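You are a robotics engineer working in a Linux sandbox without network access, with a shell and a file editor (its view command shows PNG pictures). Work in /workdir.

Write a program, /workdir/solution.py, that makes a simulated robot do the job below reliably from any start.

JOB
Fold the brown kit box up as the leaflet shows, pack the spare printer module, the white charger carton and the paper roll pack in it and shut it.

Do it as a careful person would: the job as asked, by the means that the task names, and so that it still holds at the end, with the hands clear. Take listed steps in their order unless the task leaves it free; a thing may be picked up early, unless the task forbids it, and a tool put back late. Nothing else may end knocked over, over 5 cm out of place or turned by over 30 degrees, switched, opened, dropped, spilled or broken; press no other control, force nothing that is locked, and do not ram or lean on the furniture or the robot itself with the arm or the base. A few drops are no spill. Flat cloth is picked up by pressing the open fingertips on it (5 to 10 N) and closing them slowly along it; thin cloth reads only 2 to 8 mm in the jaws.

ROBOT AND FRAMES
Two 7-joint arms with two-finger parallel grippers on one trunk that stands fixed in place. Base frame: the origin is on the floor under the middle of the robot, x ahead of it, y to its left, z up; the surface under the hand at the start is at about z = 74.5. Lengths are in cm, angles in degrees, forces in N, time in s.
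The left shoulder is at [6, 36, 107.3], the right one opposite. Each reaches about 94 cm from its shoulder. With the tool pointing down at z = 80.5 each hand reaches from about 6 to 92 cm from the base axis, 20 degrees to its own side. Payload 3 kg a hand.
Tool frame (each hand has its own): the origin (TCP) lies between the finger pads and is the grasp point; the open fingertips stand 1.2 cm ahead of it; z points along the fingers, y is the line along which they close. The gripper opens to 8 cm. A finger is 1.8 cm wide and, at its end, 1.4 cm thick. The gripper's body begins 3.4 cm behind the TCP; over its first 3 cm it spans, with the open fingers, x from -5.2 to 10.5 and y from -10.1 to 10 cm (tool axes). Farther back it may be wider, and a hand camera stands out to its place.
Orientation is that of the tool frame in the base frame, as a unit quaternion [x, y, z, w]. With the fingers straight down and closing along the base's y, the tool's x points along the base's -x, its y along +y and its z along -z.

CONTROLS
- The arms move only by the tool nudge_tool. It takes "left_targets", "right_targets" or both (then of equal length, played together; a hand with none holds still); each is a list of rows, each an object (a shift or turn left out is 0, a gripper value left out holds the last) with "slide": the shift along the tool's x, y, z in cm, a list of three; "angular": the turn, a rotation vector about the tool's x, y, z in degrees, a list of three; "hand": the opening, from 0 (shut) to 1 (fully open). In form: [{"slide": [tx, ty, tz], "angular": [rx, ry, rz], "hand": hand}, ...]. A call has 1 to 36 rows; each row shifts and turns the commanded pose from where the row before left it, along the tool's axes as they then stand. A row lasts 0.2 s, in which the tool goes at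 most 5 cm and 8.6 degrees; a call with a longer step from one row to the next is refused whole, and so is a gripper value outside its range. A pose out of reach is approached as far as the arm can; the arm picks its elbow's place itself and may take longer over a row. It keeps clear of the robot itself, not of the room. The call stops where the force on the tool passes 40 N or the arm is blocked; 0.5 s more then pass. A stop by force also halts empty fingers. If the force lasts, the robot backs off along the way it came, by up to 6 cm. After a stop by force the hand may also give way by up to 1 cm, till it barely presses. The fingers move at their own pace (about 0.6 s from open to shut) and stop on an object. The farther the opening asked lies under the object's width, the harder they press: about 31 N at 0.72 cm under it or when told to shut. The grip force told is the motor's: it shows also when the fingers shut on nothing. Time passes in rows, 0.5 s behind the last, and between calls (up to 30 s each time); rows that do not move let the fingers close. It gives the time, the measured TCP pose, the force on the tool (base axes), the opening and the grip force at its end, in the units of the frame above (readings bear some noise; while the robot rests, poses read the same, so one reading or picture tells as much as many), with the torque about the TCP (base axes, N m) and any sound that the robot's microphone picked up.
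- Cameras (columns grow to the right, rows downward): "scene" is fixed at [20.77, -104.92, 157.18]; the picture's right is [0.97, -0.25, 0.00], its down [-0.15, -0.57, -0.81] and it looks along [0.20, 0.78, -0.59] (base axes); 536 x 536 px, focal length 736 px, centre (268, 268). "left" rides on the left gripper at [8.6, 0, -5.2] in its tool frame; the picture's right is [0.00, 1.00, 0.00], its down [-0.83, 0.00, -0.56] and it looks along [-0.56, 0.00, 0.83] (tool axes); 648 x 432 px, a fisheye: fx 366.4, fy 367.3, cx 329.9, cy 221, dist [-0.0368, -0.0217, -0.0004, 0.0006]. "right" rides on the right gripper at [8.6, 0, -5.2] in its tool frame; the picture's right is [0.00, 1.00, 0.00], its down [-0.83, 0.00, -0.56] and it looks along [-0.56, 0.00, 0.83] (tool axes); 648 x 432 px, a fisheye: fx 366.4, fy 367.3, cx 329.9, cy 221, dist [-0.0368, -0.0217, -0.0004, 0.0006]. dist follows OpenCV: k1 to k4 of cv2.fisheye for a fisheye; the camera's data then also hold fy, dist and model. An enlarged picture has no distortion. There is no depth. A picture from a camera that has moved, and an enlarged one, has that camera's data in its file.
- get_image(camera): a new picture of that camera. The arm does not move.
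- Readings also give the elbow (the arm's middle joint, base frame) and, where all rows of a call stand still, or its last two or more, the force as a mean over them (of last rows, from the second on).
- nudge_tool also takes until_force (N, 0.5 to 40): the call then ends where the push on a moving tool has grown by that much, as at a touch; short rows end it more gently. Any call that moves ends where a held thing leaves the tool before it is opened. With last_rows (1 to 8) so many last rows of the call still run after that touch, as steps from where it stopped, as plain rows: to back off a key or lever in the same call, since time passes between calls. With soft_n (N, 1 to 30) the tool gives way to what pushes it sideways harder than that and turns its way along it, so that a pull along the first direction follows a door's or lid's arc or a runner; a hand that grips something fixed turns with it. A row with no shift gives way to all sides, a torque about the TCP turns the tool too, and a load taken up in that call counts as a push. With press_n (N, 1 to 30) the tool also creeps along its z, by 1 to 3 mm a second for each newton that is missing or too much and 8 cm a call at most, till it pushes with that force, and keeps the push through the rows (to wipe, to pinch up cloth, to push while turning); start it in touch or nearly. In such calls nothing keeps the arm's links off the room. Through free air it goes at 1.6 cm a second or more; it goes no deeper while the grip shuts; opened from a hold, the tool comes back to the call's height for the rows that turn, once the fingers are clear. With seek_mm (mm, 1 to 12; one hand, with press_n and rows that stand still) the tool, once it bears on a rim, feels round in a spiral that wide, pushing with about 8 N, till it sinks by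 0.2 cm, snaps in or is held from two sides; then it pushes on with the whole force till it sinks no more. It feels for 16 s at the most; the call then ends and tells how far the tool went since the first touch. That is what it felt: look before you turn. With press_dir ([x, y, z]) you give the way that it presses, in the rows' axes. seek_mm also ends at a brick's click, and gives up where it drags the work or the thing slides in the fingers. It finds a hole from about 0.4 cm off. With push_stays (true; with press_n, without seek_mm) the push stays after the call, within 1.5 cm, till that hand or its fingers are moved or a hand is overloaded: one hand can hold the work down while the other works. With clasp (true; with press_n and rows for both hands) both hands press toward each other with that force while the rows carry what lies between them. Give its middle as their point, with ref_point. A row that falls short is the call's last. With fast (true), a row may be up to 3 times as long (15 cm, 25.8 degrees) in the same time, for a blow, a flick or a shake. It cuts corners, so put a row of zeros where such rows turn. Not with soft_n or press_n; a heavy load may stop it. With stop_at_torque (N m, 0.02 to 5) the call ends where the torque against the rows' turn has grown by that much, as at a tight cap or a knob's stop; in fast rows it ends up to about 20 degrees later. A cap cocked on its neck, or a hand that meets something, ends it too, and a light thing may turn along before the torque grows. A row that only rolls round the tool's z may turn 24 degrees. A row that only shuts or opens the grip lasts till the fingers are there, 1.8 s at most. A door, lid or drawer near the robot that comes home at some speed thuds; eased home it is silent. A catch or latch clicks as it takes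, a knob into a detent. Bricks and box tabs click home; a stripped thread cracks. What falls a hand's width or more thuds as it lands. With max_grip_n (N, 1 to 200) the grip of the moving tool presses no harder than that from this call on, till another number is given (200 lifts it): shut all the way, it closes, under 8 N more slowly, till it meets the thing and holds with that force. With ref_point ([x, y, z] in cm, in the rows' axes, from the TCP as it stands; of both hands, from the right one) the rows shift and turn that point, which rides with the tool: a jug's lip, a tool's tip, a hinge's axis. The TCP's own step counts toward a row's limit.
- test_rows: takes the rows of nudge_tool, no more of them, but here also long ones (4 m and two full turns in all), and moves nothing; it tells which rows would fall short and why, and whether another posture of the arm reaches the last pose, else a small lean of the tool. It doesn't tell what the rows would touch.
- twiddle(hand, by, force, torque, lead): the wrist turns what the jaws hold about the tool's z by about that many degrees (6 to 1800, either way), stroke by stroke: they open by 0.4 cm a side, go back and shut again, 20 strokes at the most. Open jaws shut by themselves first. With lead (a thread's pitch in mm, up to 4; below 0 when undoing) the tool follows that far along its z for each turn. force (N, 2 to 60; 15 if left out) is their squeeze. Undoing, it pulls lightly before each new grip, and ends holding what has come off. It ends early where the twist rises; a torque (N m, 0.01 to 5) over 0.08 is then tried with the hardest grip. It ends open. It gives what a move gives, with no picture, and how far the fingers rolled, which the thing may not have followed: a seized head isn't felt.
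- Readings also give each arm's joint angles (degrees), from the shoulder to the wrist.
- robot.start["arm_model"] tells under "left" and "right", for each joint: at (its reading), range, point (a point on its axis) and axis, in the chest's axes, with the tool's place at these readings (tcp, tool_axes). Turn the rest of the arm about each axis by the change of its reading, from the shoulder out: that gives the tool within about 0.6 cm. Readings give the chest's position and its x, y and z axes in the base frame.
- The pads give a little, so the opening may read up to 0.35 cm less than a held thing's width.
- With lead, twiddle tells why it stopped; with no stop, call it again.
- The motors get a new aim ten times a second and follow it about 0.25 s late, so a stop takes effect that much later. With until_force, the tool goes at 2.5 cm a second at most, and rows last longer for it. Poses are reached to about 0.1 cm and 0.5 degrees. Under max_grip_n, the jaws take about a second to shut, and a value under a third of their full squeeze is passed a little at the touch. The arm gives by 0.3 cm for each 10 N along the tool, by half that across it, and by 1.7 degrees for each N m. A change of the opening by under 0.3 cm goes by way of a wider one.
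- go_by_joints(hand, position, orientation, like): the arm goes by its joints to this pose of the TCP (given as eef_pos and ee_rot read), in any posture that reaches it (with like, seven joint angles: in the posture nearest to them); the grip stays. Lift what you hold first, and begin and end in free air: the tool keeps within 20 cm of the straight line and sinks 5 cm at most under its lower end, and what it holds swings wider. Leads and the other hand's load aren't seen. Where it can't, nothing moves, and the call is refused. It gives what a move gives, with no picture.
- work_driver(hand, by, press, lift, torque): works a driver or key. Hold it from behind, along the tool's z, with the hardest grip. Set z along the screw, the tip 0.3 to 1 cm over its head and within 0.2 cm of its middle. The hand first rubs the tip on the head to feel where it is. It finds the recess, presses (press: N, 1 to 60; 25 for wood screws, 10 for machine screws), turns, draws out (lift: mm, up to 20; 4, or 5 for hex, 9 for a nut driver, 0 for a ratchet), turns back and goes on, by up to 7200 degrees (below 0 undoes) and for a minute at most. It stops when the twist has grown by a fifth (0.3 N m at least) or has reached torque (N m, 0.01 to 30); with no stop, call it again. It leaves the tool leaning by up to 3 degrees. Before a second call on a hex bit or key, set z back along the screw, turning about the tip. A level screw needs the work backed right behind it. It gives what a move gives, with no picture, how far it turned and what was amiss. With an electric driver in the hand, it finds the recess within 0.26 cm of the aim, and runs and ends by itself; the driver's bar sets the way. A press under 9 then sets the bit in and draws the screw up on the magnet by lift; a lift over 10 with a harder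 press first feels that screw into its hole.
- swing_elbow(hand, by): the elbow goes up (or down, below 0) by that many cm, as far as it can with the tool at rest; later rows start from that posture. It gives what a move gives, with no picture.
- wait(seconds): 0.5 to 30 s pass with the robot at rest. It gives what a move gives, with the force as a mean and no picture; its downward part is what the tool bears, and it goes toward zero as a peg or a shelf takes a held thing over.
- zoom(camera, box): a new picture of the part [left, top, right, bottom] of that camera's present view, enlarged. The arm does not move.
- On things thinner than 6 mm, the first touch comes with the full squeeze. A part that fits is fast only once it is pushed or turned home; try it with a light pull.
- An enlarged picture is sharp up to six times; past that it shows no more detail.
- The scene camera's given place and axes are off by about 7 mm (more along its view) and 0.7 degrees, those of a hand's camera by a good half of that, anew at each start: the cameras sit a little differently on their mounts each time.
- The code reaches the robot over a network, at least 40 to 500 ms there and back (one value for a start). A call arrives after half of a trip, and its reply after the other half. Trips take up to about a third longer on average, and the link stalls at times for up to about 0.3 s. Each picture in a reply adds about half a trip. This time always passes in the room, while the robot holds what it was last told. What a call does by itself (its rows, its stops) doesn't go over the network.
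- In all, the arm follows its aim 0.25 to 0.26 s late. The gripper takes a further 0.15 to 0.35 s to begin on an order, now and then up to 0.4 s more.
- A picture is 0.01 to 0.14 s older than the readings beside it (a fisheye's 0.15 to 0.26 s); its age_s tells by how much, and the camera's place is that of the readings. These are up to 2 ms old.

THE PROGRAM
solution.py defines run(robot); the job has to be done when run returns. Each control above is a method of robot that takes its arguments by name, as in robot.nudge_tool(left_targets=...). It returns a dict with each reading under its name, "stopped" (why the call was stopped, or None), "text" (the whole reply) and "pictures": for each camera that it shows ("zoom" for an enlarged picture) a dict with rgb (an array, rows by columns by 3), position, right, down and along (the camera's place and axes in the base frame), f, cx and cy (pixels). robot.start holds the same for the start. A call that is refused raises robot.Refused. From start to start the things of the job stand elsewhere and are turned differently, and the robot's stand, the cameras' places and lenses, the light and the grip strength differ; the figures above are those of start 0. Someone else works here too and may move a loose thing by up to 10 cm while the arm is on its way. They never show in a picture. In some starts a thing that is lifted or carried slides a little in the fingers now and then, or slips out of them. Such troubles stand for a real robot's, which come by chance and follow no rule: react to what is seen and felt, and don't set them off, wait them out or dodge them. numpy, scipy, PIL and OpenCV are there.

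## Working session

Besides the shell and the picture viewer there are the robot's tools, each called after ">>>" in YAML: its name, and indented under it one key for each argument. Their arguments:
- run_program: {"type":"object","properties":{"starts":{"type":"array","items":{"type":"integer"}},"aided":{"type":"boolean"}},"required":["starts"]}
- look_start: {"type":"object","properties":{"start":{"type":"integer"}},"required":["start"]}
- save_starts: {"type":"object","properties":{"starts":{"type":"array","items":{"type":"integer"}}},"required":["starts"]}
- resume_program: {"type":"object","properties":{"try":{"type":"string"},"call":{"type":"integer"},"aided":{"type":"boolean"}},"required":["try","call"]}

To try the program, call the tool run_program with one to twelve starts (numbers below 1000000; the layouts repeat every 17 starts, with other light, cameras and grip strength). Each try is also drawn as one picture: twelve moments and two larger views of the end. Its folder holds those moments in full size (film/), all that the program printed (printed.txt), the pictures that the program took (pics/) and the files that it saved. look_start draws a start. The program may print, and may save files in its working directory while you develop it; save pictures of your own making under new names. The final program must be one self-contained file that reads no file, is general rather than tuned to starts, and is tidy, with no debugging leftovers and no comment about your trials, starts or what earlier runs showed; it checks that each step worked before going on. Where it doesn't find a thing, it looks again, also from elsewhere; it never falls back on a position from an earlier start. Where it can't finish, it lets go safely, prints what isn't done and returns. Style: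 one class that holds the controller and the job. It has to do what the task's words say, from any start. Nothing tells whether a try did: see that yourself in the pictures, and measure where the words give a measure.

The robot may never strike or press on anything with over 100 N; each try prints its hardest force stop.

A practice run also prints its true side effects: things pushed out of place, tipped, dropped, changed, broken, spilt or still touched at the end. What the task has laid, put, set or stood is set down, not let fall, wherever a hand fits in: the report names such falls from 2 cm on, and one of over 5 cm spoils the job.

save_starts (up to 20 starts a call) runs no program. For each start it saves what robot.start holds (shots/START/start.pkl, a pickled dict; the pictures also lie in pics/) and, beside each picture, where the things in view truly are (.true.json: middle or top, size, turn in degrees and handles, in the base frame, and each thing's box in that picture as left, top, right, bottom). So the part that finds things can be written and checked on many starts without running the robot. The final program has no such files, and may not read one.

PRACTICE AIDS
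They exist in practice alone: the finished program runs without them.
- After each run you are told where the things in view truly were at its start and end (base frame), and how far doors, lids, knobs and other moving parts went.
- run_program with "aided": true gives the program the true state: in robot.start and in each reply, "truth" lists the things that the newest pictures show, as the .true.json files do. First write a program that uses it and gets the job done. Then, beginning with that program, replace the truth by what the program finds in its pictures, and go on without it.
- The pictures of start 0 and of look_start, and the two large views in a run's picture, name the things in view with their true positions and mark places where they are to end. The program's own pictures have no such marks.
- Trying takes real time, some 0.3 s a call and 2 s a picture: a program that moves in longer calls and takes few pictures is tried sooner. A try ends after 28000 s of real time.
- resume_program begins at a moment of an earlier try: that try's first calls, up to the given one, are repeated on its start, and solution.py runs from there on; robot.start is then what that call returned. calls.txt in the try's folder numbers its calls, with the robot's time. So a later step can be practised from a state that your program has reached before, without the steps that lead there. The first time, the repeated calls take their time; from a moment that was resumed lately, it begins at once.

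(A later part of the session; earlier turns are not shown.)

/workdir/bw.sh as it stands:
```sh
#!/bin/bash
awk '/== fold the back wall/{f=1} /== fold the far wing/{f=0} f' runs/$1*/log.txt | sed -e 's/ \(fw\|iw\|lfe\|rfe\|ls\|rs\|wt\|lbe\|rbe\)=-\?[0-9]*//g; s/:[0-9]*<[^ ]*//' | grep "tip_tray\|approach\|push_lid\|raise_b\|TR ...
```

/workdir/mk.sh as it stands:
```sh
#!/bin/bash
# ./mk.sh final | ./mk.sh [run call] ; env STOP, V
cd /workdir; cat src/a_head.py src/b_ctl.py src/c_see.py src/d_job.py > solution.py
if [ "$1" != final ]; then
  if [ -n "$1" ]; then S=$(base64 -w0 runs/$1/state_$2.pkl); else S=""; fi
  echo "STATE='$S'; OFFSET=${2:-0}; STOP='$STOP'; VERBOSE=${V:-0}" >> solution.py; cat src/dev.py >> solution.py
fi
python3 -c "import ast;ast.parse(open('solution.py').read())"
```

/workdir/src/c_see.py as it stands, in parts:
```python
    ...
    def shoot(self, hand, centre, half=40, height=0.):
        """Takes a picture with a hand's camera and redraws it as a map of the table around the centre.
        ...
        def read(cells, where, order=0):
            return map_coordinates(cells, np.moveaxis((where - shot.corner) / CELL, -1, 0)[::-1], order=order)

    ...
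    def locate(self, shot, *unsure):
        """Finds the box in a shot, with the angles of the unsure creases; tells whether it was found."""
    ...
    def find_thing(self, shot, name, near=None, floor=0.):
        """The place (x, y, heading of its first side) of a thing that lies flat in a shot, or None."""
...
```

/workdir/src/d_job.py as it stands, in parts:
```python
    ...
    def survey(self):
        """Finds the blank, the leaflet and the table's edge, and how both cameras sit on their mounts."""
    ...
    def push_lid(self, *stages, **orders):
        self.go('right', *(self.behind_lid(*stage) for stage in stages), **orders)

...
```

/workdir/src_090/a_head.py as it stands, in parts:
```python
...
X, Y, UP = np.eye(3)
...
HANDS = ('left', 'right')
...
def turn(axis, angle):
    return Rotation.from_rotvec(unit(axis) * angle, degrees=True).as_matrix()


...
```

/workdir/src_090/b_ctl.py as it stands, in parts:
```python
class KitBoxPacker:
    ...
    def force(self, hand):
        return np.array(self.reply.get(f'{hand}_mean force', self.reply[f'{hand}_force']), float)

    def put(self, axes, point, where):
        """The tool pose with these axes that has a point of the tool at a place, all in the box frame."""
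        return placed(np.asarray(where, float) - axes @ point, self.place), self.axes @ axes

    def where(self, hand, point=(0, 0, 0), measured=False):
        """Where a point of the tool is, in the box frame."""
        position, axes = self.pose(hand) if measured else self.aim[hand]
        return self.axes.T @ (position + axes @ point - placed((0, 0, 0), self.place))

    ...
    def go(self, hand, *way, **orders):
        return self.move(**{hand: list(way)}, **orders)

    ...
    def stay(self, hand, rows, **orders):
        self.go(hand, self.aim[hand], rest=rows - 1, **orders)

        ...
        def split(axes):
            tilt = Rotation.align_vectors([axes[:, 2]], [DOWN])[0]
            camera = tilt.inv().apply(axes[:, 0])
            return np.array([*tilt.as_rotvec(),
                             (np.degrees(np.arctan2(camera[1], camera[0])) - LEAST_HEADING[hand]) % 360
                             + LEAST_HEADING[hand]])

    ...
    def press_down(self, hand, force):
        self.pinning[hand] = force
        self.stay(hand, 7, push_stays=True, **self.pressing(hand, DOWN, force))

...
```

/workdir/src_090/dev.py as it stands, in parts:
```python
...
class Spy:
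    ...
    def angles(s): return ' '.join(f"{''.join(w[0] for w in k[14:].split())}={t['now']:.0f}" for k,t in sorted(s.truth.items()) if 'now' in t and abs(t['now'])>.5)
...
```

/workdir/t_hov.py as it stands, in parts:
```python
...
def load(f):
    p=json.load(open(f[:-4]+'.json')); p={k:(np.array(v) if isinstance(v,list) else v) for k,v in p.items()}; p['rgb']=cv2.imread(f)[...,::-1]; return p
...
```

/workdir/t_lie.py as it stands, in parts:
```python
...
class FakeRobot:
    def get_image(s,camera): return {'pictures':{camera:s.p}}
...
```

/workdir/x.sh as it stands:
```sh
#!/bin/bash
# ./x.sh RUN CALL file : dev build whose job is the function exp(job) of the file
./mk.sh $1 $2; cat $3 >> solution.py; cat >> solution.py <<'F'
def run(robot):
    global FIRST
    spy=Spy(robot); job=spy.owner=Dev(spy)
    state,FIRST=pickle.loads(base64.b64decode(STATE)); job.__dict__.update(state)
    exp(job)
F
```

View /workdir/pics/v.png

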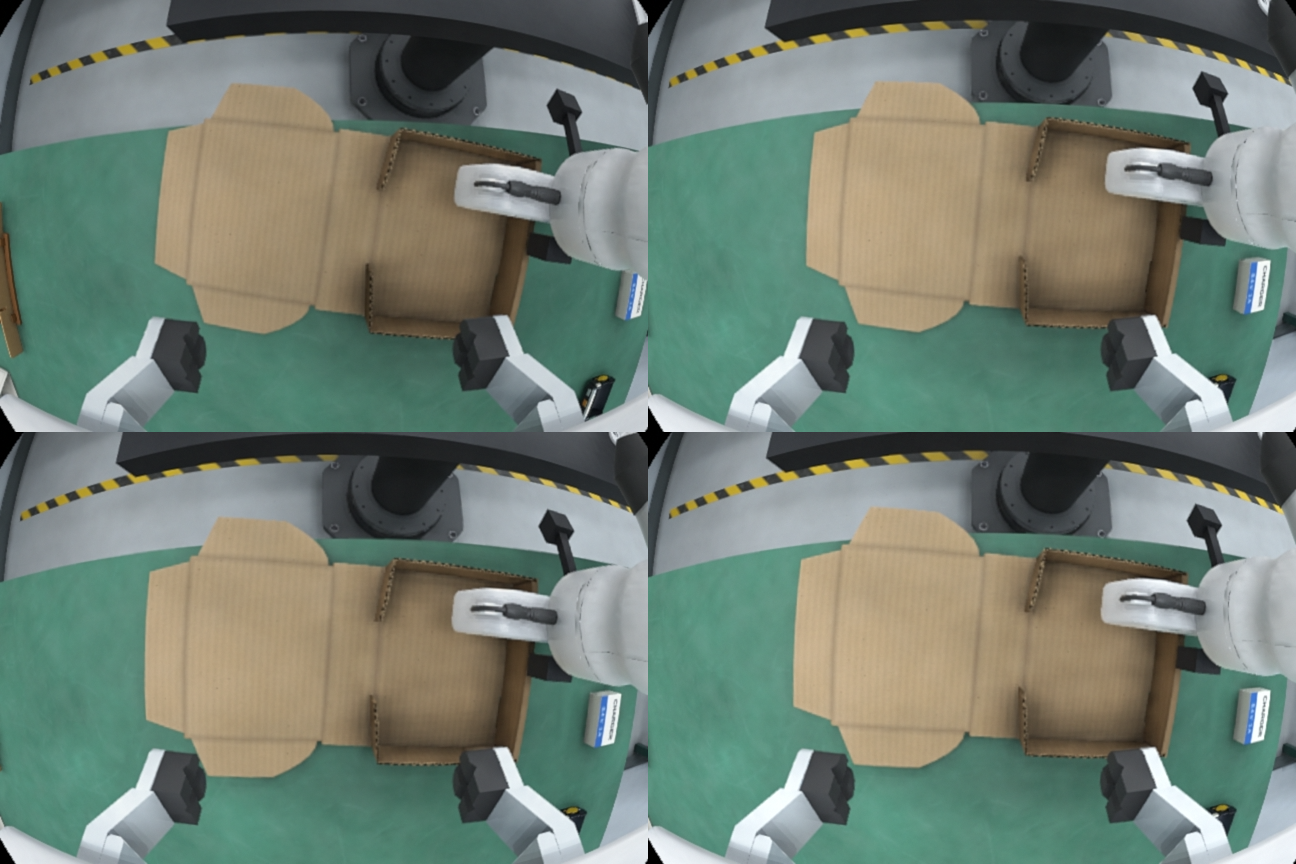

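View /workdir/pics/v2.png

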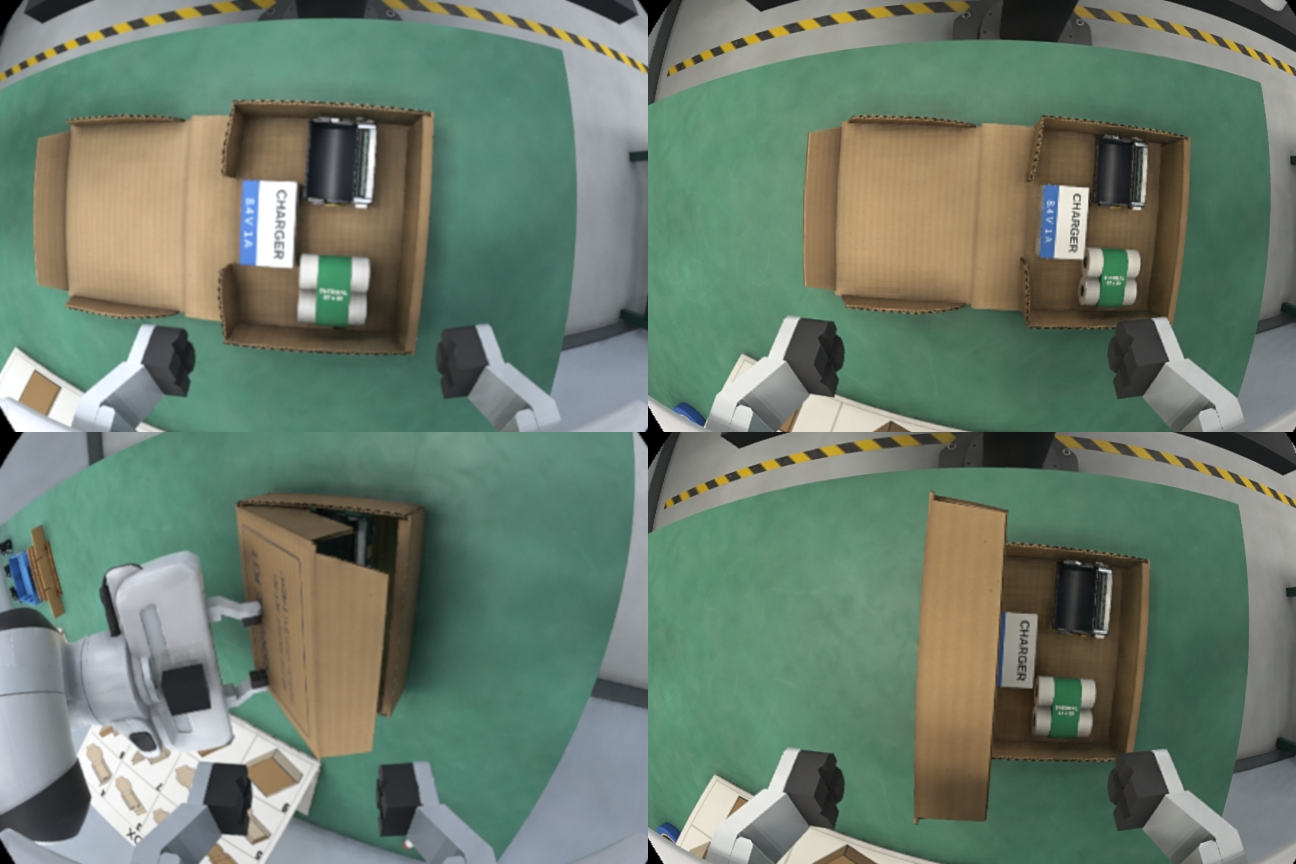

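>>> run_program:
  starts: [108,110]
  aided: true

```text
start 108: the program ran to its end; ended at 856 s after 390 calls; force stops 0; side effects: none; picture: runs/092_start108/film.png
truly, at the start (base frame, cm): brown kit box middle [43.1, -12.7, 74.6], turned 168.0 degrees; spare printer module middle [67.7, -6.2, 76.1], turned 168.0 degrees; brown kit box inside top [43.1, -12.9, 74.8], turned 168.0 degrees; white charger carton middle [51.5, 12.8, 75.9], turned -51.0 degrees; paper roll pack middle [37.4, 15.2, 76.0], turned -96.0 degrees; brown kit box left back ear middle [52.8, -25.5, 74.6], turned to 0.0 degrees (shut 90.0, open 0.0); brown kit box left side middle [55.0, -15.3, 74.6], turned to 0.0 degrees (shut 90.0, open 0.0); brown kit box left lid wing middle [49.6, -35.4, 74.6], turned to 0.0 degrees (shut 90.0, open 0.0); brown kit box back wall middle [40.9, -23.0, 74.6], turned to -0.0 degrees (shut 90.0, open 0.0); leaflet middle [84.4, -20.2, 87.8], turned -89.0 degrees; brown kit box lid middle [38.7, -32.7, 74.6], turned to -0.0 degrees (shut 90.0, open 0.0); brown kit box left front ear middle [57.3, -5.1, 74.6], turned to -0.0 degrees (shut 90.0, open 0.0); marker pen middle [86.8, 12.0, 75.4], turned 160.0 degrees; brown kit box front wall middle [45.3, -2.5, 74.6], turned to -0.0 degrees (shut 90.0, open 0.0); brown kit box lid flap middle [36.7, -42.0, 74.6], turned to 0.0 degrees (shut 90.0, open 0.0); brown kit box wall top middle [46.0, 0.3, 74.6], turned to -0.0 degrees (shut 90.0, open 0.0)
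truly, at the end (base frame, cm): brown kit box middle [50.2, -1.6, 74.6], turned 177.0 degrees; spare printer module middle [45.7, -0.6, 76.4], turned 177.0 degrees; brown kit box wall top middle [50.6, 6.0, 79.8], turned to 85.3 degrees (shut 90.0, open 0.0); brown kit box right front ear middle [43.9, 6.3, 77.2], turned to 89.6 degrees (shut 90.0, open 0.0); brown kit box front wall middle [50.7, 6.3, 77.2], turned to 89.5 degrees (shut 90.0, open 0.0); brown kit box inner wall middle [50.6, 5.6, 77.3], turned to 93.9 degrees (shut 90.0, open 0.0); brown kit box lid flap middle [50.6, 5.2, 77.0], turned to 87.6 degrees (shut 90.0, open 0.0); brown kit box lid middle [50.2, -2.1, 79.4], turned to 92.6 degrees (shut 90.0, open 0.0); brown kit box right side middle [40.5, -1.1, 77.2], turned to 89.5 degrees (shut 90.0, open 0.0); brown kit box right lid wing middle [41.1, -1.4, 77.5], turned to 91.7 degrees (shut 90.0, open 0.0); long card divider middle [49.8, -80.5, 77.0], turned 0.0 degrees; brown kit box left side middle [59.8, -2.2, 77.2], turned to 89.8 degrees (shut 90.0, open 0.0); short card divider middle [49.8, -85.0, 77.0], turned 0.0 degrees
truly, parts that move: brown kit box left back ear turns from 90 (shut) to 0 (open) degrees: 0 at the start, -50.4 to 152.1 on the way, 89.6 at the end; brown kit box left side turns from 90 (shut) to 0 (open) degrees: 0 at the start, 0 to 152.8 on the way, 89.8 at the end; brown kit box left lid wing turns from 90 (shut) to 0 (open) degrees: 0 at the start, 0 to 164 on the way, 92.3 at the end; brown kit box back wall turns from 90 (shut) to 0 (open) degrees: -0 at the start, -8.3 to 90.5 on the way, 89.9 at the end; brown kit box lid turns from 90 (shut) to 0 (open) degrees: -0 at the start, -0.6 to 92.6 on the way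, 92.6 at the end; brown kit box left front ear turns from 90 (shut) to 0 (open) degrees: -0 at the start, -52 to 151.9 on the way, 89.6 at the end; brown kit box front wall turns from 90 (shut) to 0 (open) degrees: -0 at the start, -0 to 90.5 on the way, 89.5 at the end; brown kit box lid flap turns from 90 (shut) to 0 (open) degrees: 0 at the start, 0 to 116.5 on the way, 87.6 at the end
clear the work area: the printer module is no longer where it was seen
The box is folded, packed and shut.

start 110: the program ran to its end; ended at 875 s after 380 calls; force stops 1, the hardest at 40 N; side effects: none; picture: runs/092_start110/film.png
truly, at the start (base frame, cm): brown kit box middle [52.4, -18.3, 74.6], turned 161.0 degrees; spare printer module middle [75.4, 2.8, 76.1], turned -22.0 degrees; brown kit box inside top [52.4, -18.4, 74.8], turned 161.0 degrees; white charger carton middle [57.1, 8.4, 75.9], turned -5.0 degrees; paper roll pack middle [46.5, 18.2, 76.0], turned 124.0 degrees; brown kit box left back ear middle [60.7, -32.0, 74.6], turned to 0.0 degrees (shut 90.0, open 0.0); leaflet middle [81.8, -28.6, 87.8], turned -104.0 degrees; brown kit box left lid wing middle [56.4, -41.5, 74.6], turned to 0.0 degrees (shut 90.0, open 0.0); brown kit box left side middle [64.0, -22.2, 74.6], turned to 0.0 degrees (shut 90.0, open 0.0); brown kit box back wall middle [49.1, -28.2, 74.6], turned to -0.0 degrees (shut 90.0, open 0.0); brown kit box lid middle [45.9, -37.6, 74.6], turned to 0.0 degrees (shut 90.0, open 0.0); brown kit box left front ear middle [67.4, -12.2, 74.6], turned to -0.0 degrees (shut 90.0, open 0.0); brown kit box lid flap middle [42.9, -46.6, 74.6], turned to 0.0 degrees (shut 90.0, open 0.0); brown kit box right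 back ear middle [37.6, -24.2, 74.6], turned to 0.0 degrees (shut 90.0, open 0.0); brown kit box front wall middle [55.8, -8.3, 74.6], turned to -0.0 degrees (shut 90.0, open 0.0); brown kit box right lid wing middle [35.2, -34.3, 74.6], turned to 0.0 degrees (shut 90.0, open 0.0)
truly, at the end (base frame, cm): brown kit box middle [50.0, -1.7, 74.6], turned 177.0 degrees; spare printer module middle [45.2, -0.6, 76.4], turned -4.0 degrees; brown kit box wall top middle [50.4, 5.9, 79.8], turned to 83.8 degrees (shut 90.0, open 0.0); brown kit box right front ear middle [43.7, 6.2, 77.2], turned to 89.6 degrees (shut 90.0, open 0.0); brown kit box front wall middle [50.4, 6.2, 77.2], turned to 89.5 degrees (shut 90.0, open 0.0); brown kit box inner wall middle [50.4, 5.5, 77.3], turned to 95.3 degrees (shut 90.0, open 0.0); brown kit box lid flap middle [50.4, 5.0, 77.0], turned to 84.9 degrees (shut 90.0, open 0.0); brown kit box right side middle [40.4, -1.2, 77.2], turned to 89.8 degrees (shut 90.0, open 0.0); brown kit box lid middle [50.0, -2.4, 79.4], turned to 94.8 degrees (shut 90.0, open 0.0); brown kit box right lid wing middle [40.9, -1.7, 77.5], turned to 93.3 degrees (shut 90.0, open 0.0); long card divider middle [49.8, -80.5, 77.0], turned 0.0 degrees; brown kit box left side middle [59.6, -2.3, 77.2], turned to 89.7 degrees (shut 90.0, open 0.0); short card divider middle [49.8, -85.0, 77.0], turned 0.0 degrees
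truly, parts that move: brown kit box left back ear turns from 90 (shut) to 0 (open) degrees: 0 at the start, -42 to 147.2 on the way, 89.6 at the end; brown kit box left lid wing turns from 90 (shut) to 0 (open) degrees: 0 at the start, 0 to 165.6 on the way, 93.3 at the end; brown kit box left side turns from 90 (shut) to 0 (open) degrees: 0 at the start, 0 to 150.4 on the way, 89.7 at the end; brown kit box back wall turns from 90 (shut) to 0 (open) degrees: -0 at the start, -6.5 to 90.5 on the way, 87.7 at the end; brown kit box lid turns from 90 (shut) to 0 (open) degrees: 0 at the start, -0.6 to 94.9 on the way, 94.8 at the end; brown kit box left front ear turns from 90 (shut) to 0 (open) degrees: -0 at the start, -43.2 to 154.5 on the way, 89.6 at the end; brown kit box lid flap turns from 90 (shut) to 0 (open) degrees: 0 at the start, 0 to 120.5 on the way, 84.9 at the end; brown kit box right back ear turns from 90 (shut) to 0 (open) degrees: 0 at the start, -48.8 to 154.4 on the way, 89.5 at the end
pack the paper roll pack: the paper roll pack is no longer where it was seen
The box is folded, packed and shut.
```

```bash
cd /workdir; sed -n 218,246p runs/091_start108/calls.txt | tr '\n' ';'; echo; ./bw.sh 092_start108; ./bw.sh 092_start110; cat runs/091_start108/pics/268_right.json; echo; python3 -c "
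import pickle;print(pickle.load(open('runs/092_start108/state_0.pkl','rb')))"; ls runs/092_start108 | tr '\n' ' '
```

```text
218 467.5 s nudge_tool;219 471.4 s nudge_tool;220 471.5 s get_image;221 473.1 s nudge_tool;222 474.2 s nudge_tool;223 476.4 s nudge_tool;224 478.4 s nudge_tool;225 478.5 s get_image;226 480.8 s nudge_tool;227 485.5 s nudge_tool;228 486.5 s nudge_tool;229 488.2 s nudge_tool;230 490.2 s nudge_tool;231 492.2 s nudge_tool;232 497.3 s nudge_tool;233 505.1 s nudge_tool;234 512.9 s nudge_tool;235 515.9 s nudge_tool;236 519.2 s nudge_tool;237 520.9 s nudge_tool;238 526.7 s nudge_tool;239 527.6 s nudge_tool;240 533.6 s nudge_tool;241 535.3 s nudge_tool;242 538.1 s nudge_tool;243 540.0 s go_by_joints;244 540.1 s get_image;245 541.6 s nudge_tool;246 542.8 s nudge_tool;
== fold the back wall at 227
#233 498 tip_tray l[-4.78  8.14  3.12] F[-0.  -0.4 -0.4] o0.92 box[0.1 0.2 1.5] 0 bw=-2 l=-1
#234 503 approach_lid r[  3.13 -36.37   3.49] F[ 0.6  0.3 -0.4] o6.0 box[0.1 0.2 1.5] 0 bw=-2 l=-1
#235 504 approach_lid r[  3.1  -36.13   2.78] F[ 0.1 -0.3 -0.4] o6.0 box[0.1 0.2 1.5] 0 bw=-2 l=-1
#236 506 approach_lid r[  3.1  -31.42   2.63] F[-0.6 -0.2  0.4] o6.0 box[0.1 0.2 1.5] 0 bw=-2 l=-1
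#239 515 push_lid r[  2.97 -11.56  21.55] F[ 0.3 -0.7  0.1] o6.0 box[ 0.1 -0.1  0.2] 0 bw=-2 l=21 lf=2
#240 523 raise_back_wall r[  4.54 -11.49  13.34] F[-0.9 -1.2  1. ] o6.0 box[ 0.  -0.2  0.2] -1 bw=74 l=15 lf=1
#241 531 raise_back_wall r[ 4.5  -8.14  9.38] F[-2.5 -3.7  2.1] o6.03 box[ 0.2 -0.1  0.2] 0 bw=90 l=20 lf=1
#242 534 raise_back_wall r[ 3.07 -7.32  9.34] F[-2.5 -3.5  2. ] o6.04 box[ 0.3 -0.1  0.2] 1 bw=90 l=29 lf=1
#243 537 push_lid r[  3.09 -25.28  15.57] F[0.  0.8 0. ] o6.01 box[ 0.3 -0.1  0.2] 1 bw=90 l=11
   #251 the back wall  [ 0.03  0.06 -0.42] 8 -2 | bw=3 l=5
== fold the back wall at 200
#206 472 tip_tray l[-4.91  8.2   3.24] F[-0.2 -0.  -0.6] o0.95 box[-0.   0.2  1.5] 0 bw=-2
#207 476 approach_lid r[  3.1  -36.28   3.49] F[ 0.1 -0.9 -0.5] o5.96 box[-0.   0.2  1.5] 0 bw=-2
#208 478 approach_lid r[  3.06 -36.26   2.75] F[-0.4 -0.5  0. ] o5.96 box[-0.   0.2  1.5] 0 bw=-2
#209 479 approach_lid r[  2.98 -31.75   2.74] F[-0.1 -0.1  0.2] o5.96 box[-0.   0.2  1.5] 0 bw=-2 l=-1
#212 489 push_lid r[  3.15 -11.59  21.49] F[ 0.2 -1.2  0. ] o5.96 box[0.1 0.2 0.2] 0 bw=-2 l=14 lf=2
#213 497 raise_back_wall r[  4.7  -11.6   13.04] F[-0.5 -0.9  0.9] o5.92 box[-0.1 -0.1  0.2] -1 bw=76 l=9 lf=1
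#214 504 raise_back_wall r[ 4.43 -8.34  9.33] F[-3.1 -3.5  2.1] o6.03 box[0.2 0.1 0.2] 1 bw=90 l=14 lf=1
#215 507 raise_back_wall r[ 3.12 -7.65  9.45] F[-2.2 -2.4  1.3] o6.01 box[0.1 0.  0.2] 0 bw=90 l=24 lf=1
#216 511 push_lid r[  3.11 -25.46  15.67] F[0.1 0.5 0. ] o5.94 box[0.1 0.  0.1] 0 bw=90 l=9
   #224 the back wall  [0.   0.01 0.01] 7 -1 | bw=3 l=4
{"position": [39.23, -21.07, 112.2], "right": [0.0017, 1.0, -0.0052], "down": [0.9975, -0.0013, 0.0708], "along": [0.0708, -0.0054, -0.9975], "f": 366.4, "cx": 329.9, "cy": 221.0, "fy": 367.3, "dist": [-0.0368, -0.0217, -0.0004, 0.0006], "model": "fisheye", "age_s": 0.165}
({'mounts': {'left': array([0., 0., 0., 0., 0., 0.]), 'right': array([0., 0., 0., 0., 0., 0.])}, 'place': array([ 45., -15.,   0.]), 'folds': {'front wall': 0.0, 'wall top': 0.0, 'inner wall': 0.0, 'back wall': 0.0, 'lid': 0.0, 'flap': 0.0, 'near side': 0.0, 'near wing': 0.0, 'near tab': 0.0, 'near back ear': 0.0, 'near front ear': 0.0, 'far side': 0.0, 'far wing': 0.0, 'far tab': 0.0, 'far back ear': 0.0, 'far front ear': 0.0}, 'things': {}, 'leaflet': None, 'stations': {}, 'holding': False, 'load': None, 'dropped': None, 'doubted': array([0., 0.]), 'packed': [], 'pinning': {'left': 0, 'right': 0}, 'clicks': 0, 'aim': {'left': (array([ 65.99,  18.15, 107.74]), array([[-1.,  0.,  0.],
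       [ 0.,  1.,  0.],
       [ 0.,  0., -1.]])), 'right': (array([ 56.49, -25.42, 104.59]), array([[-1.,  0.,  0.],
       [ 0.,  1.,  0.],
       [ 0.,  0., -1.]]))}}, 'find the blank')
calls.txt film film.png joints.txt log.txt pics printed.txt solution.py state_0.pkl state_107.pkl state_13.pkl state_137.pkl state_154.pkl state_171.pkl state_205.pkl state_216.pkl state_227.pkl state_251.pkl state_269.pkl state_285.pkl state_300.pkl state_321.pkl state_337.pkl state_353.pkl state_77.pkl 
```

```bash
cd /workdir; cat > mkstate.py <<'EOF'
"""mkstate.py RUN_startN CALL STEP PIC : rebuilds the program's state from a try's pictures; PIC = picture to locate the box in"""
import glob,json,sys,pickle,types,numpy as np,cv2
np.set_printoptions(suppress=True,precision=2,linewidth=200)
def build(d='src'):
    ns={}; exec(''.join(open(f'{d}/{f}.py').read() for f in ('a_head','b_ctl','c_see','d_job')),ns); return ns
def load(f):
    p=json.load(open(f[:-4]+'.json')); p={k:(np.array(v) if isinstance(v,list) else v) for k,v in p.items()}; p['rgb']=cv2.imread(f)[...,::-1]; return p
def job(ns,state=None):
    start={f'{h}_{k}':v for h in ('left','right') for k,v in (('eef_pos',[0,0,0]),('ee_rot',[0,1,0,0]),('opening',8))}
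    J=ns['KitBoxPacker'](types.SimpleNamespace(start=start)); J.__dict__.update(state or {}); return J
def shot(J,f,centre,half=40):
    hand=f[:-4].split('_')[-1]; p=load(f); J.robot.get_image=lambda camera:{'pictures':{camera:p}}; return J.shoot(hand,centre,half)
def surveyed(ns,d):
    J=job(ns); pics=[f for f in sorted(glob.glob(d+'/pics/*.png')) if '/000' not in f]; it=iter(pics)
    J.travel=lambda *a,**k:None; J.untwist=lambda:None
    J.robot.get_image=lambda camera:{'pictures':{camera:load(next(it))}}
    J.survey(); return J
ORDER=[('fold the near side',{'near side':90,'near back ear':-25,'near front ear':-25}),('fold the far side',{'far side':90,'far back ear':-25,'far front ear':-25}),
 ('fold the far front ear',{'far front ear':88}),('fold the near front ear',{'near front ear':88}),('fold and lock the front wall',{'front wall':90}),
 ('fold the near back ear',{'near back ear':87}),('fold the far back ear',{'far back ear':87}),('fold the back wall',{'back wall':2,'lid':6}),
 ('fold the far wing',{'far wing':92}),('fold the flap',{'flap':62}),('fold the near wing',{'near wing':92}),('pack the printer module',{}),('pack the charger carton',{}),('pack the paper roll pack',{}),('shut the lid',{})]
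if __name__=='__main__':
    d,call,step,pic='runs/'+sys.argv[1],*sys.argv[2:5]; ns=build(); J=surveyed(ns,d)
    J.place=J.stations['walls'].copy()
    for s,f in ORDER:
        if s==step: break
        J.folds.update({k:float(v) for k,v in f.items()})
        if s=='fold the far back ear': J.holding=True; J.clicks=2; J.place=J.stations['far wing'].copy()
        if s=='fold the flap': J.place=J.stations['lid'].copy()
        if s=='pack the printer module': J.holding=False
    print(J.locate(shot(J,f'{d}/pics/{pic}.png',J.place)),J.place,J.mounts,J.stations)
    keys=('mounts','place','folds','things','leaflet','stations','holding','load','dropped','doubted','packed','pinning','clicks')
    pickle.dump(({k:getattr(J,k) for k in keys},step),open(f'{d}/state_{call}.pkl','wb'))
EOF
python3 mkstate.py 091_start108 229 'fold the back wall' 268_right; grep -A1 "find the blank\|the blank " runs/092_start108/log.txt | tail -3 | cut -c1-300
cat > x3.py <<'EOF'
def exp(job):
    r=job.robot.start; print({h:(job.where(h),job.axes.T@job.force(h)) for h in HANDS}, job.robot.angles())
    job.robot.get_image(camera='scene'); job.robot.get_image(camera='right')
    job.stay('right',1)
    point, axes = job.where('left'), job.axes.T @ job.aim['left'][1]
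    tilt, edge = turn(X, 9.5), 8*Y
    job.go('left', job.put(tilt@axes,np.zeros(3),edge+tilt@(point-edge)-.1*UP), swing=2, rest=2)
    job.stay('right',1)
    job.press_down('left',22)
    for w in (15,24,33): job.push_lid((w,.65*w,19.4,35,2.6),step=1.5)
    for w in (42,49,56): job.push_lid((w,.65*w,16.1,40),step=1.5)
EOF
./x.sh 091_start108 229 x3.py
```

```text
True [42.72 -8.11 -5.44] {'left': array([0.37, 0.29, 1.09, 0.18, 0.24, 0.53]), 'right': array([ 0.04,  0.15, -0.14, -0.11,  0.21,  0.2 ])} {'near side': array([ 42., -10.,  -5.]), 'far side': array([ 42., -16.,  -8.]), 'far front ear': array([ 42., -16.,  -8.]), 'walls': array([ 42., -16.,  -8.]), 'far back ear': array([ 42., -16.,  -8.]), 'far wing': array([43., -8., -5.]), 'lid': array([50., -2., -5.])}
--
   #13 the blank  [ 0.04  0.01 -0.11]  | 
   {'left': array([0.39, 0.36, 1.09, 0.23, 0.22, 0.56]), 'right': array([-0.  ,  0.16, -0.13, -0.11,  0.24,  0.2 ])} [[ 75.34 -41.  ]
```

>>> resume_program:
  try: "091_start108"
  call: 229
  aided: true

```text
start 108: the program ran to its end; ended at 502 s after 12 calls; force stops 0; side effects: kit box front is still touched; kit box inner is still touched; kit box flap is still touched; picture: runs/093_start108/film.png
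truly, at the start (base frame, cm): brown kit box middle [43.1, -12.7, 74.6], turned 168.0 degrees; spare printer module middle [67.7, -6.2, 76.1], turned 168.0 degrees; brown kit box inside top [43.1, -12.9, 74.8], turned 168.0 degrees; white charger carton middle [51.5, 12.8, 75.9], turned -51.0 degrees; paper roll pack middle [37.4, 15.2, 76.0], turned -96.0 degrees; brown kit box left back ear middle [52.8, -25.5, 74.6], turned to 0.0 degrees (shut 90.0, open 0.0); brown kit box left side middle [55.0, -15.3, 74.6], turned to 0.0 degrees (shut 90.0, open 0.0); brown kit box left lid wing middle [49.6, -35.4, 74.6], turned to 0.0 degrees (shut 90.0, open 0.0); brown kit box back wall middle [40.9, -23.0, 74.6], turned to -0.0 degrees (shut 90.0, open 0.0); leaflet middle [84.4, -20.2, 87.8], turned -89.0 degrees; brown kit box lid middle [38.7, -32.7, 74.6], turned to -0.0 degrees (shut 90.0, open 0.0); brown kit box left front ear middle [57.3, -5.1, 74.6], turned to -0.0 degrees (shut 90.0, open 0.0); marker pen middle [86.8, 12.0, 75.4], turned 160.0 degrees; brown kit box front wall middle [45.3, -2.5, 74.6], turned to -0.0 degrees (shut 90.0, open 0.0); brown kit box lid flap middle [36.7, -42.0, 74.6], turned to 0.0 degrees (shut 90.0, open 0.0); brown kit box wall top middle [46.0, 0.3, 74.6], turned to -0.0 degrees (shut 90.0, open 0.0)
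truly, at the end (base frame, cm): brown kit box middle [43.0, -8.0, 74.8], turned 175.0 degrees; spare printer module middle [68.3, 13.0, 76.1], turned 178.0 degrees; brown kit box inside top [43.0, -8.1, 74.9], turned 175.0 degrees; white charger carton middle [51.1, 16.1, 75.9], turned 0.0 degrees; paper roll pack middle [37.0, 17.2, 76.0], turned -90.0 degrees; brown kit box right front ear middle [37.0, 0.2, 77.2], turned to 90.0 degrees (shut 90.0, open 0.0); brown kit box lid flap middle [42.1, -18.5, 93.8], turned to 3.1 degrees (shut 90.0, open 0.0); brown kit box inner wall middle [43.6, -0.7, 77.3], turned to 96.8 degrees (shut 90.0, open 0.0); brown kit box front wall middle [43.7, -0.1, 77.2], turned to 90.4 degrees (shut 90.0, open 0.0); brown kit box wall top middle [43.7, -0.4, 79.8], turned to 83.7 degrees (shut 90.0, open 0.0); brown kit box right side middle [33.4, -7.1, 77.3], turned to 89.5 degrees (shut 90.0, open 0.0); brown kit box left front ear middle [50.4, -1.0, 77.2], turned to 90.0 degrees (shut 90.0, open 0.0); brown kit box lid middle [42.0, -19.7, 84.4], turned to 72.1 degrees (shut 90.0, open 0.0); brown kit box left lid wing middle [53.1, -20.6, 84.7], turned to 0.1 degrees (shut 90.0, open 0.0); brown kit box right back ear middle [35.5, -15.2, 77.5], turned to 82.5 degrees (shut 90.0, open 0.0); brown kit box left side middle [52.6, -8.8, 77.3], turned to 89.8 degrees (shut 90.0, open 0.0)
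truly, parts that move: brown kit box left back ear turns from 90 (shut) to 0 (open) degrees: 0 at the start, -49.5 to 147.5 on the way, 82.8 at the end; brown kit box left side turns from 90 (shut) to 0 (open) degrees: 0 at the start, 0 to 152.1 on the way, 89.8 at the end; brown kit box left lid wing turns from 90 (shut) to 0 (open) degrees: 0 at the start, 0 to 0.1 on the way, 0.1 at the end; brown kit box back wall turns from 90 (shut) to 0 (open) degrees: -0 at the start, -1.7 to 0.8 on the way, -1.7 at the end; brown kit box lid turns from 90 (shut) to 0 (open) degrees: -0 at the start, -0.6 to 72.2 on the way, 72.1 at the end; brown kit box left front ear turns from 90 (shut) to 0 (open) degrees: -0 at the start, -49.6 to 152.9 on the way, 90 at the end; brown kit box front wall turns from 90 (shut) to 0 (open) degrees: -0 at the start, -0 to 90.5 on the way, 90.4 at the end; brown kit box lid flap turns from 90 (shut) to 0 (open) degrees: 0 at the start, 0 to 3.4 on the way, 3.1 at the end
{'left': (array([-4.95,  8.22,  3.27]), array([0.77, 0.37, 0.7 ])), 'right': (array([  3.04, -31.61,   2.88]), array([ 0.93, -0.31, -0.1 ]))} fw=90 iw=97 lfe=90 ls=90 l=-1 rbe=82 rfe=90 rs=90 wt=83
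```

```bash
cd /workdir; cat runs/093_start108/log.txt | sed -e 's/ \(fw\|iw\|lfe\|rfe\|ls\|rs\|wt\|lbe\|rbe\)=-\?[0-9]*//g; s/:[0-9]*<[^ ]*//' | cut -c1-170; ls runs/093_start108/pics
```

```text
#230 0 exp 
#231 0 exp 
#232 489 exp r[  3.04 -31.62   2.87] F[0.4 0.5 0.2] o6.02 box[0.2 0.2 1.4] 0 l=-1
#233 491 exp l[-4.99  7.8   3.24] F[0.3 1.4 0.6] o0.93 box[0.2 0.2 0.2] 0 l=5
#234 492 exp r[  3.11 -31.62   2.88] F[-0.2 -1.4 -0. ] o6.02 box[0.2 0.2 0.2] 0 l=5
#235 494 press_down l[-4.97  7.76  3.23] F[-5.3  5.8 19.9] o0.93 box[0.2 0.2 0.2] 0 l=5
#236 495 push_lid r[  2.97 -30.46   7.9 ] F[ 0.8 -0.7  0. ] o5.99 box[0.3 0.2 0.2] 0 l=11 lf=2
#237 497 push_lid r[  2.88 -27.77  12.63] F[ 0.4 -1.6  0.3] o5.99 box[0.3 0.2 0.2] 0 l=17 lf=3
#238 498 push_lid r[  3.07 -23.45  16.9 ] F[ 0.6 -0.1 -0.1] o5.99 box[0.3 0.2 0.3] 0 l=32 lf=3
#239 499 push_lid r[  2.94 -19.05  19.27] F[ 0.6 -0.8  0.1] o5.99 box[0.3 0.2 0.3] 0 l=49 lf=3
#240 501 push_lid r[  2.92 -15.53  20.66] F[ 0.9 -1.3  0.3] o5.99 box[0.3 0.1 0.3] 0 l=60 lf=3
#241 502 push_lid r[  3.04 -11.66  21.45] F[-0.6 -0.8 -0.7] o5.99 box[0.3 0.1 0.3] 0 l=72 lf=3
274_scene.json
274_scene.png
275_right.json
275_right.png
```

```bash
cd /workdir; cat > st_bw.py <<'EOF'
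import glob,re,sys
rows=[]
for f in sorted(glob.glob('runs/0[6-9]*_start*/log.txt')+glob.glob('runs/1*_start*/log.txt')):
    L=open(f).read().split('\n')
    i=[k for k,l in enumerate(L) if l.startswith('== fold the back wall')]
    if not i: continue
    seg=L[i[0]:]
    def g(l,k):
        m=re.search(r' %s=(-?\d+)'%k,l); return int(m[1]) if m else None
    t=[l for l in seg if 'tip_tray' in l]; p=[l for l in seg if 'push_lid' in l]; r=[l for l in seg if 'raise_back' in l]
    if not t or not p or len(r)<2: continue
    est=[l.split('|')[0].split()[-1] for l in L[:i[0]] if re.match(r'   #\d+ the (near|far) back ear',l)]
    rows.append((min(g(t[0],'lbe') or 0,g(t[0],'rbe') or 0),f.split('/')[1],g(t[0],'rbe'),g(t[0],'lbe'),est,g(t[0],'rs'),g(t[0],'ls'),g(p[0],'l'),g(r[1],'bw')))
for r in sorted(rows): print(*r[1:])
EOF
echo "run near far est rs ls lid bw"; python3 st_bw.py; sed -n '/== fold the near back ear/,/== fold the back wall/p' runs/092_start108/log.txt | sed -e 's/ \(fw\|iw\|lfe\|rfe\|wt\)=-\?[0-9]*//g; s/:[0-9]*<[^ ]*//' | cut -c1-150
```

```text
run near far est rs ls lid bw
072_start17 87 82 ['85', '84'] 90 90 39 81
077_start36 89 82 ['85', '84'] 91 90 20 90
068_start7 83 88 ['85', '84'] 90 90 19 90
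071_start16 88 83 ['85', '84'] 89 89 14 90
086_start57 91 83 ['85', '84'] 91 91 23 90
092_start108 83 86 ['85', '84'] 90 90 21 90
092_start110 87 83 ['85', '84'] 90 90 14 90
067_start1 89 84 ['85', '84'] 91 90 15 77
067_start2 86 84 ['85', '84'] 90 90 14 77
068_start5 84 84 ['85', '84'] 90 90 16 90
069_start7 84 88 ['85', '84'] 90 90 16 90
070_start8 84 85 ['85', '84'] 90 90 18 90
071_start13 90 84 ['85', '84'] 91 91 16 90
072_start22 86 84 ['85', '84'] 90 91 16 90
073_start22 84 84 ['85', '84'] 90 90 20 90
073_start31 91 84 ['85', '84'] 91 90 14 90
077_start37 88 84 ['85', '85'] 91 89 17 90
078_start43 87 84 ['85', '84'] 90 90 15 90
078_start44 87 84 ['85', '84'] 90 90 16 90
078_start46 88 84 ['85', '84'] 90 90 15 90
078_start47 89 84 ['85', '85'] 90 90 17 90
078_start50 86 84 ['85', '84'] 90 90 15 90
086_start52 86 84 ['85', '84'] 90 89 13 90
086_start53 85 84 ['85', '84'] 91 91 26 90
086_start56 86 84 ['85', '84'] 90 90 18 90
088_start53 85 84 [] 91 91 22 90
067_start3 85 87 ['85', '84'] 90 90 14 74
069_start10 88 85 ['85', '84'] 90 90 12 90
070_start9 90 85 ['85', '84'] 91 90 13 90
071_start6 89 85 ['85', '85'] 90 90 14 90
072_start19 88 85 ['85', '84'] 90 90 14 90
072_start30 89 85 ['85', '84'] 91 90 12 90
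073_start33 85 86 ['85', '85'] 89 90 12 90
073_start34 85 85 ['85', '84'] 90 90 15 90
073_start35 87 85 ['85', '84'] 90 91 14 90
077_start39 85 85 ['85', '84'] 90 90 12 90
077_start40 86 85 ['85', '84'] 91 90 12 90
077_start42 92 85 ['85', '84'] 91 90 14 90
078_start45 87 85 ['85', '84'] 90 90 14 90
078_start48 88 85 ['85', '84'] 90 90 16 90
067_start0 88 86 ['85', '84'] 91 90 16 76
068_start4 86 86 ['85', '84'] 90 90 14 90
070_start11 86 87 ['85', '84'] 90 91 18 90
070_start14 88 86 ['85', '84'] 90 90 14 90
071_start15 88 86 ['85', '84'] 91 91 18 90
072_start20 88 86 ['85', '84'] 90 90 18 90
072_start29 90 86 ['85', '84'] 89 91 12 90
073_start32 88 86 ['85', '84'] 90 90 12 90
077_start38 88 86 ['85', '84'] 91 91 14 90
078_start49 90 86 ['85', '84'] 90 90 12 90
086_start51 89 86 ['85', '84'] 90 91 12 90
086_start54 87 86 ['85', '85'] 90 90 14 90
086_start55 87 86 ['85', '85'] 90 90 13 90
086_start58 86 86 ['85', '84'] 90 90 54 33
087_start58 86 86 [] 90 90 13 90
089_start58 86 86 [] 90 90 74 None
090_start58 86 86 [] 90 90 69 25
077_start41 87 89 ['85', '84'] 91 90 12 90
== fold the near back ear at 205
#206 431 pin r[  6.02 -27.22   3.81] F[-0.4 -0.5  0.2] o5.61 box[ 0.  -0.1  0.1] -0 lbe=-21 ls=90 rbe=-28 rs=90
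#207 433 pin r[  5.47 -26.97   2.42] F[0.  0.5 0.2] o5.61 box[ 0.  -0.1  0.1] -0 lbe=-21 ls=90 rbe=-28 rs=90
#208 434 touch_down r[  5.49 -26.96   1.74] F[-0.4  0.3  0.8] o5.6 box[ 0.  -0.1  0.1] -0 lbe=-21 ls=90 rbe=-28 rs=90 STOP stopped in row 4 (right han
#209 436 press_down r[  5.49 -26.95   1.69] F[-2.4 -1.1 13.1] o5.61 box[ 0.  -0.1  0.2] -0 lbe=-21 ls=90 rbe=-28 rs=90
#210 440 swing_ear l[-15.62 -10.9    4.35] F[ 0.3 -0.3  0.7] o0.01 box[ 0.  -0.1  0.2] -0 lbe=-21 ls=90 rbe=-28 rs=90
#211 441 swing_ear l[-15.3  -11.4    3.86] F[-0.2 -0.2  0.1] o0.01 box[ 0.  -0.1  0.2] -0 lbe=-21 ls=90 rbe=-28 rs=90
#212 449 swing_ear l[-6.09 -5.32  4.07] F[ 1.  -0.2  0.4] o0.01 box[ 0.  -0.1  0.2] -0 lbe=-21 ls=90 rbe=147 rs=90
#213 451 swing_ear l[ -7.29 -11.04   3.9 ] F[ 0.6  0.1 -0.2] o0.01 box[ 0.  -0.1  0.2] -0 lbe=-21 ls=90 rbe=83 rs=90
#214 453 unpin r[  5.47 -26.95   2.1 ] F[-0.1  0.6  0.1] o5.61 box[ 0.  -0.1  0.2] -0 lbe=-21 ls=90 rbe=83 rs=90
#215 458 look l[-4.16 45.35 25.94] F[0.1 0.9 0.2] o0.01 r[  2.03 -12.71  29.12] F[ 0.  -0.1  0.3] o7.96 box[ 0.  -0.1  0.2] -0 lbe=-21 ls=90 rbe=83 rs
#216 0 shoot 
   locate True [ 42.04 -16.19  -7.46] share 1.00 ns=91 nbe=85 nfe=90 fs=90 fbe=-25 ffe=89
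   #216 the near back ear  [-0.06  0.11  0.54] 85 | lbe=-21 ls=90 rbe=83 rs=90
== fold the far back ear at 216
#217 461 carry r[  6.14 -31.21  26.11] F[ 0.6 -0.   0. ] o7.96 box[ 0.1 -0.1  0.2] -1 lbe=-21 ls=90 rbe=83 rs=90
#218 465 carry l[-5.19  8.02  4.23] F[ 1.1  0.2 -0.9] o3.57 box[ 0.1 -0.1  0.2] -1 lbe=-21 ls=90 rbe=83 rs=90
#219 466 carry l[-4.8   7.56  3.05] F[-1.  -0.2  0.4] o3.57 box[ 0.1 -0.1  0.2] -1 lbe=-21 ls=90 rbe=83 rs=90
#220 468 grip l[-4.82  7.56  3.02] F[-0.1 -0.1  0.2] o0.92 box[ 0.1 -0.1  0.2] -1 lbe=-21 ls=90 rbe=83 rs=90
#221 470 press_down l[-4.79  7.51  3.  ] F[-5.5  5.7 20.1] o0.92 box[ 0.1 -0.1  0.1] -1 lbe=-21 ls=90 rbe=83 rs=90
#222 474 swing_ear r[ 14.94 -11.03   4.58] F[ 0.5 -1.3 -0.3] o0.0 box[ 0.1 -0.1  0.1] -1 lbe=-21 ls=90 rbe=83 rs=90
#223 475 swing_ear r[ 15.3  -11.29   3.88] F[0.7 0.1 0.1] o0.0 box[ 0.1 -0.1  0.1] -1 lbe=-21 ls=90 rbe=83 rs=90
#224 482 swing_ear r[ 5.96 -5.26  3.61] F[-0.5  0.   0.5] o0.0 box[ 0.2 -0.1  0.1] -1 lbe=152 ls=90 rbe=83 rs=90
#225 484 swing_ear r[  7.56 -11.15   3.62] F[-0.2  0.3 -0.2] o0.0 box[ 0.2 -0.2  0.1] -1 lbe=86 ls=90 rbe=83 rs=90
#226 488 look r[  2.28 -12.77  28.9 ] F[-0.3 -0.2  0.3] o7.98 box[ 0.2 -0.2  0.1] -1 lbe=86 ls=90 rbe=83 rs=90
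#227 0 shoot 
   locate True [ 42.24 -16.28  -7.45] share 1.00 ns=91 nbe=85 nfe=90 fs=90 fbe=84 ffe=89
   #227 the far back ear  [0.04 0.12 0.55] 84 | lbe=86 ls=90 rbe=83 rs=90
== fold the back wall at 227
```

```bash
cd /workdir; cat > /tmp/t110.py <<'EOF'
import sys; sys.path.insert(0,'/workdir')
from mkstate import *
ns=build(); d='runs/091_start110'; J=surveyed(ns,d); print(J.mounts)
for s,f in ORDER[:11]: J.folds.update({k:float(v) for k,v in f.items()})
J.place=J.stations['lid'].copy()
print(J.locate(shot(J,d+'/pics/330_right.png',J.place)),J.place)
for n in ('332_left','335_left','347_left','378_left','395_left','397_right','437_right'):
    s=shot(J,f'{d}/pics/{n}.png',(55,5))
    late=int(n[:3])>340
    if late and n!='437_right': J.locate(s)
    for name in ns['THINGS']:
        p=J.find_thing(s,name,floor=.28*late)
        print(n,name,p,None if p is None else (p[:2]-J.place[:2])@J.axes[:2,:2],J.place)
a=[cv2.imread(f'{d}/pics/{n}.png') for n in ('332_left','335_left','347_left','378_left')]
cv2.imwrite('pics/v.png',cv2.vconcat([cv2.hconcat(a[:2]),cv2.hconcat(a[2:])]))
EOF
python3 /tmp/t110.py; grep -h "find printer module" runs/07[78]_*/log.txt runs/086_*/log.txt runs/092*/log.txt | grep "76.4" | cut -c1-110
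```

```text
{'left': array([ 0.48,  0.09, -0.23,  0.64,  0.29,  0.54]), 'right': array([ 0.24,  0.36,  0.65,  0.11, -0.49,  0.04])}
True [49.92 -1.69 -3.78]
332_left printer module [70.81 11.03  1.93] [20.   14.07] [49.92 -1.69 -3.78]
332_left charger carton [57.25 15.07 -0.88] [ 6.21 17.2 ] [49.92 -1.69 -3.78]
332_left paper roll pack None None [49.92 -1.69 -3.78]
335_left printer module [70.99 11.19 -0.21] [20.17 14.23] [49.92 -1.69 -3.78]
335_left charger carton None None [49.92 -1.69 -3.78]
335_left paper roll pack None None [49.92 -1.69 -3.78]
347_left printer module [44.56 -0.19 -3.81] [-5.56  1.09] [50.03 -1.64 -3.77]
347_left charger carton None None [50.03 -1.64 -3.77]
347_left paper roll pack [46.71 17.98 33.53] [-4.6  19.35] [50.03 -1.64 -3.77]
378_left printer module [ 44.55  -0.2  177.15] [-5.5   1.12] [49.97 -1.68 -3.73]
378_left charger carton [49.6  -6.28 -2.92] [-0.07 -4.62] [49.97 -1.68 -3.73]
378_left paper roll pack [46.62 17.98 33.12] [-4.62 19.4 ] [49.97 -1.68 -3.73]
395_left printer module [ 44.51  -0.11 175.2 ] [-5.58  1.09] [50.01 -1.55 -3.66]
395_left charger carton [ 49.61  -6.24 176.98] [-0.11 -4.7 ] [50.01 -1.55 -3.66]
395_left paper roll pack [55.49 -0.82 -3.37] [5.42 1.08] [50.01 -1.55 -3.66]
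397_right printer module [44.4   0.21 -6.24] [-5.62  1.41] [49.92 -1.56 -3.72]
397_right charger carton [49.5  -6.02 -3.61] [-0.14 -4.48] [49.92 -1.56 -3.72]
397_right paper roll pack [ 55.42  -0.46 177.58] [5.41 1.45] [49.92 -1.56 -3.72]
437_right printer module [44.54  1.29 -6.14] [-5.56  2.5 ] [49.92 -1.56 -3.72]
437_right charger carton None None [49.92 -1.56 -3.72]
437_right paper roll pack [ 55.27  -0.23 175.36] [5.25 1.68] [49.92 -1.56 -3.72]
   find printer module [45.32  0.08 -4.32] true [([45.0, 0.3, 76.4], 176.0, 0)]
   find printer module [ 45.12  -0.58 176.8 ] true [([44.9, -0.4, 76.4], 176.0, 0)]
   find printer module [ 45.12  -0.45 172.77] true [([45.1, -0.3, 76.4], 173.0, 0)]
   find printer module [45.56 -0.43 -5.72] true [([45.6, -0.3, 76.4], -6.0, 0)]
   find printer module [ 45.21  -0.28 171.74] true [([45.1, -0.2, 76.4], 172.0, 0)]
   find printer module [45.47 -0.14 -3.34] true [([45.2, 0.0, 76.4], 176.0, 0)]
   find printer module [ 45.46   0.12 175.26] true [([45.3, 0.1, 76.4], -5.0, 0)]
   find printer module [45.7  -0.36  0.18] true [([45.5, -0.3, 76.4], 176.0, 0)]
   find printer module [45.13 -0.34 -3.78] true [([45.1, -0.3, 76.4], 175.0, 0)]
   find printer module [45.21 -0.26 -6.36] true [([45.2, -0.2, 76.4], -6.0, 0)]
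   find printer module [42.8  -0.13 -3.78] true [([42.8, 0.0, 76.4], 176.0, 0)]
   find printer module [45.22 -0.76  0.16] true [([45.3, -0.7, 76.4], -4.0, 0)]
   find printer module [ 45.28  -0.1  174.18] true [([45.3, -0.2, 76.4], -6.0, 0)]
   find printer module [ 45.32  -0.24 176.2 ] true [([45.3, -0.3, 76.4], -4.0, 0)]
   find printer module [ 45.38  -0.39 179.83] true [([45.5, -0.5, 76.4], -3.0, 0)]
   find printer module [45.47 -0.3   0.05] true [([45.2, -0.2, 76.4], 176.0, 0)]
   find printer module [ 45.45  -0.36 176.66] true [([45.4, -0.2, 76.4], 176.0, 0)]
   find printer module [45.25 -0.32 -3.38] true [([45.2, -0.1, 76.4], 176.0, 0)]
   find printer module [45.37 -0.81 -4.32] true [([45.3, -0.7, 76.4], 175.0, 0)]
   find printer module [ 45.33  -0.2  175.59] true [([45.4, -0.2, 76.4], -4.0, 0)]
   find printer module [45.2  -0.11 -3.35] true [([45.2, -0.1, 76.4], 176.0, 0)]
   find printer module [45.34 -0.07 -2.14] true [([45.2, -0.1, 76.4], 176.0, 0)]
   find printer module [45.17 -0.67 -0.33] true [([44.9, -0.4, 76.4], 177.0, 0)]
   find printer module [45.53 -0.75 -3.62] true [([45.5, -0.7, 76.4], 176.0, 0)]
   find printer module [ 45.34  -0.45 174.01] true [([45.2, -0.5, 76.4], -4.0, 0)]
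   find printer module [ 45.38  -0.49 173.7 ] true [([45.2, -0.5, 76.4], -4.0, 0)]
```

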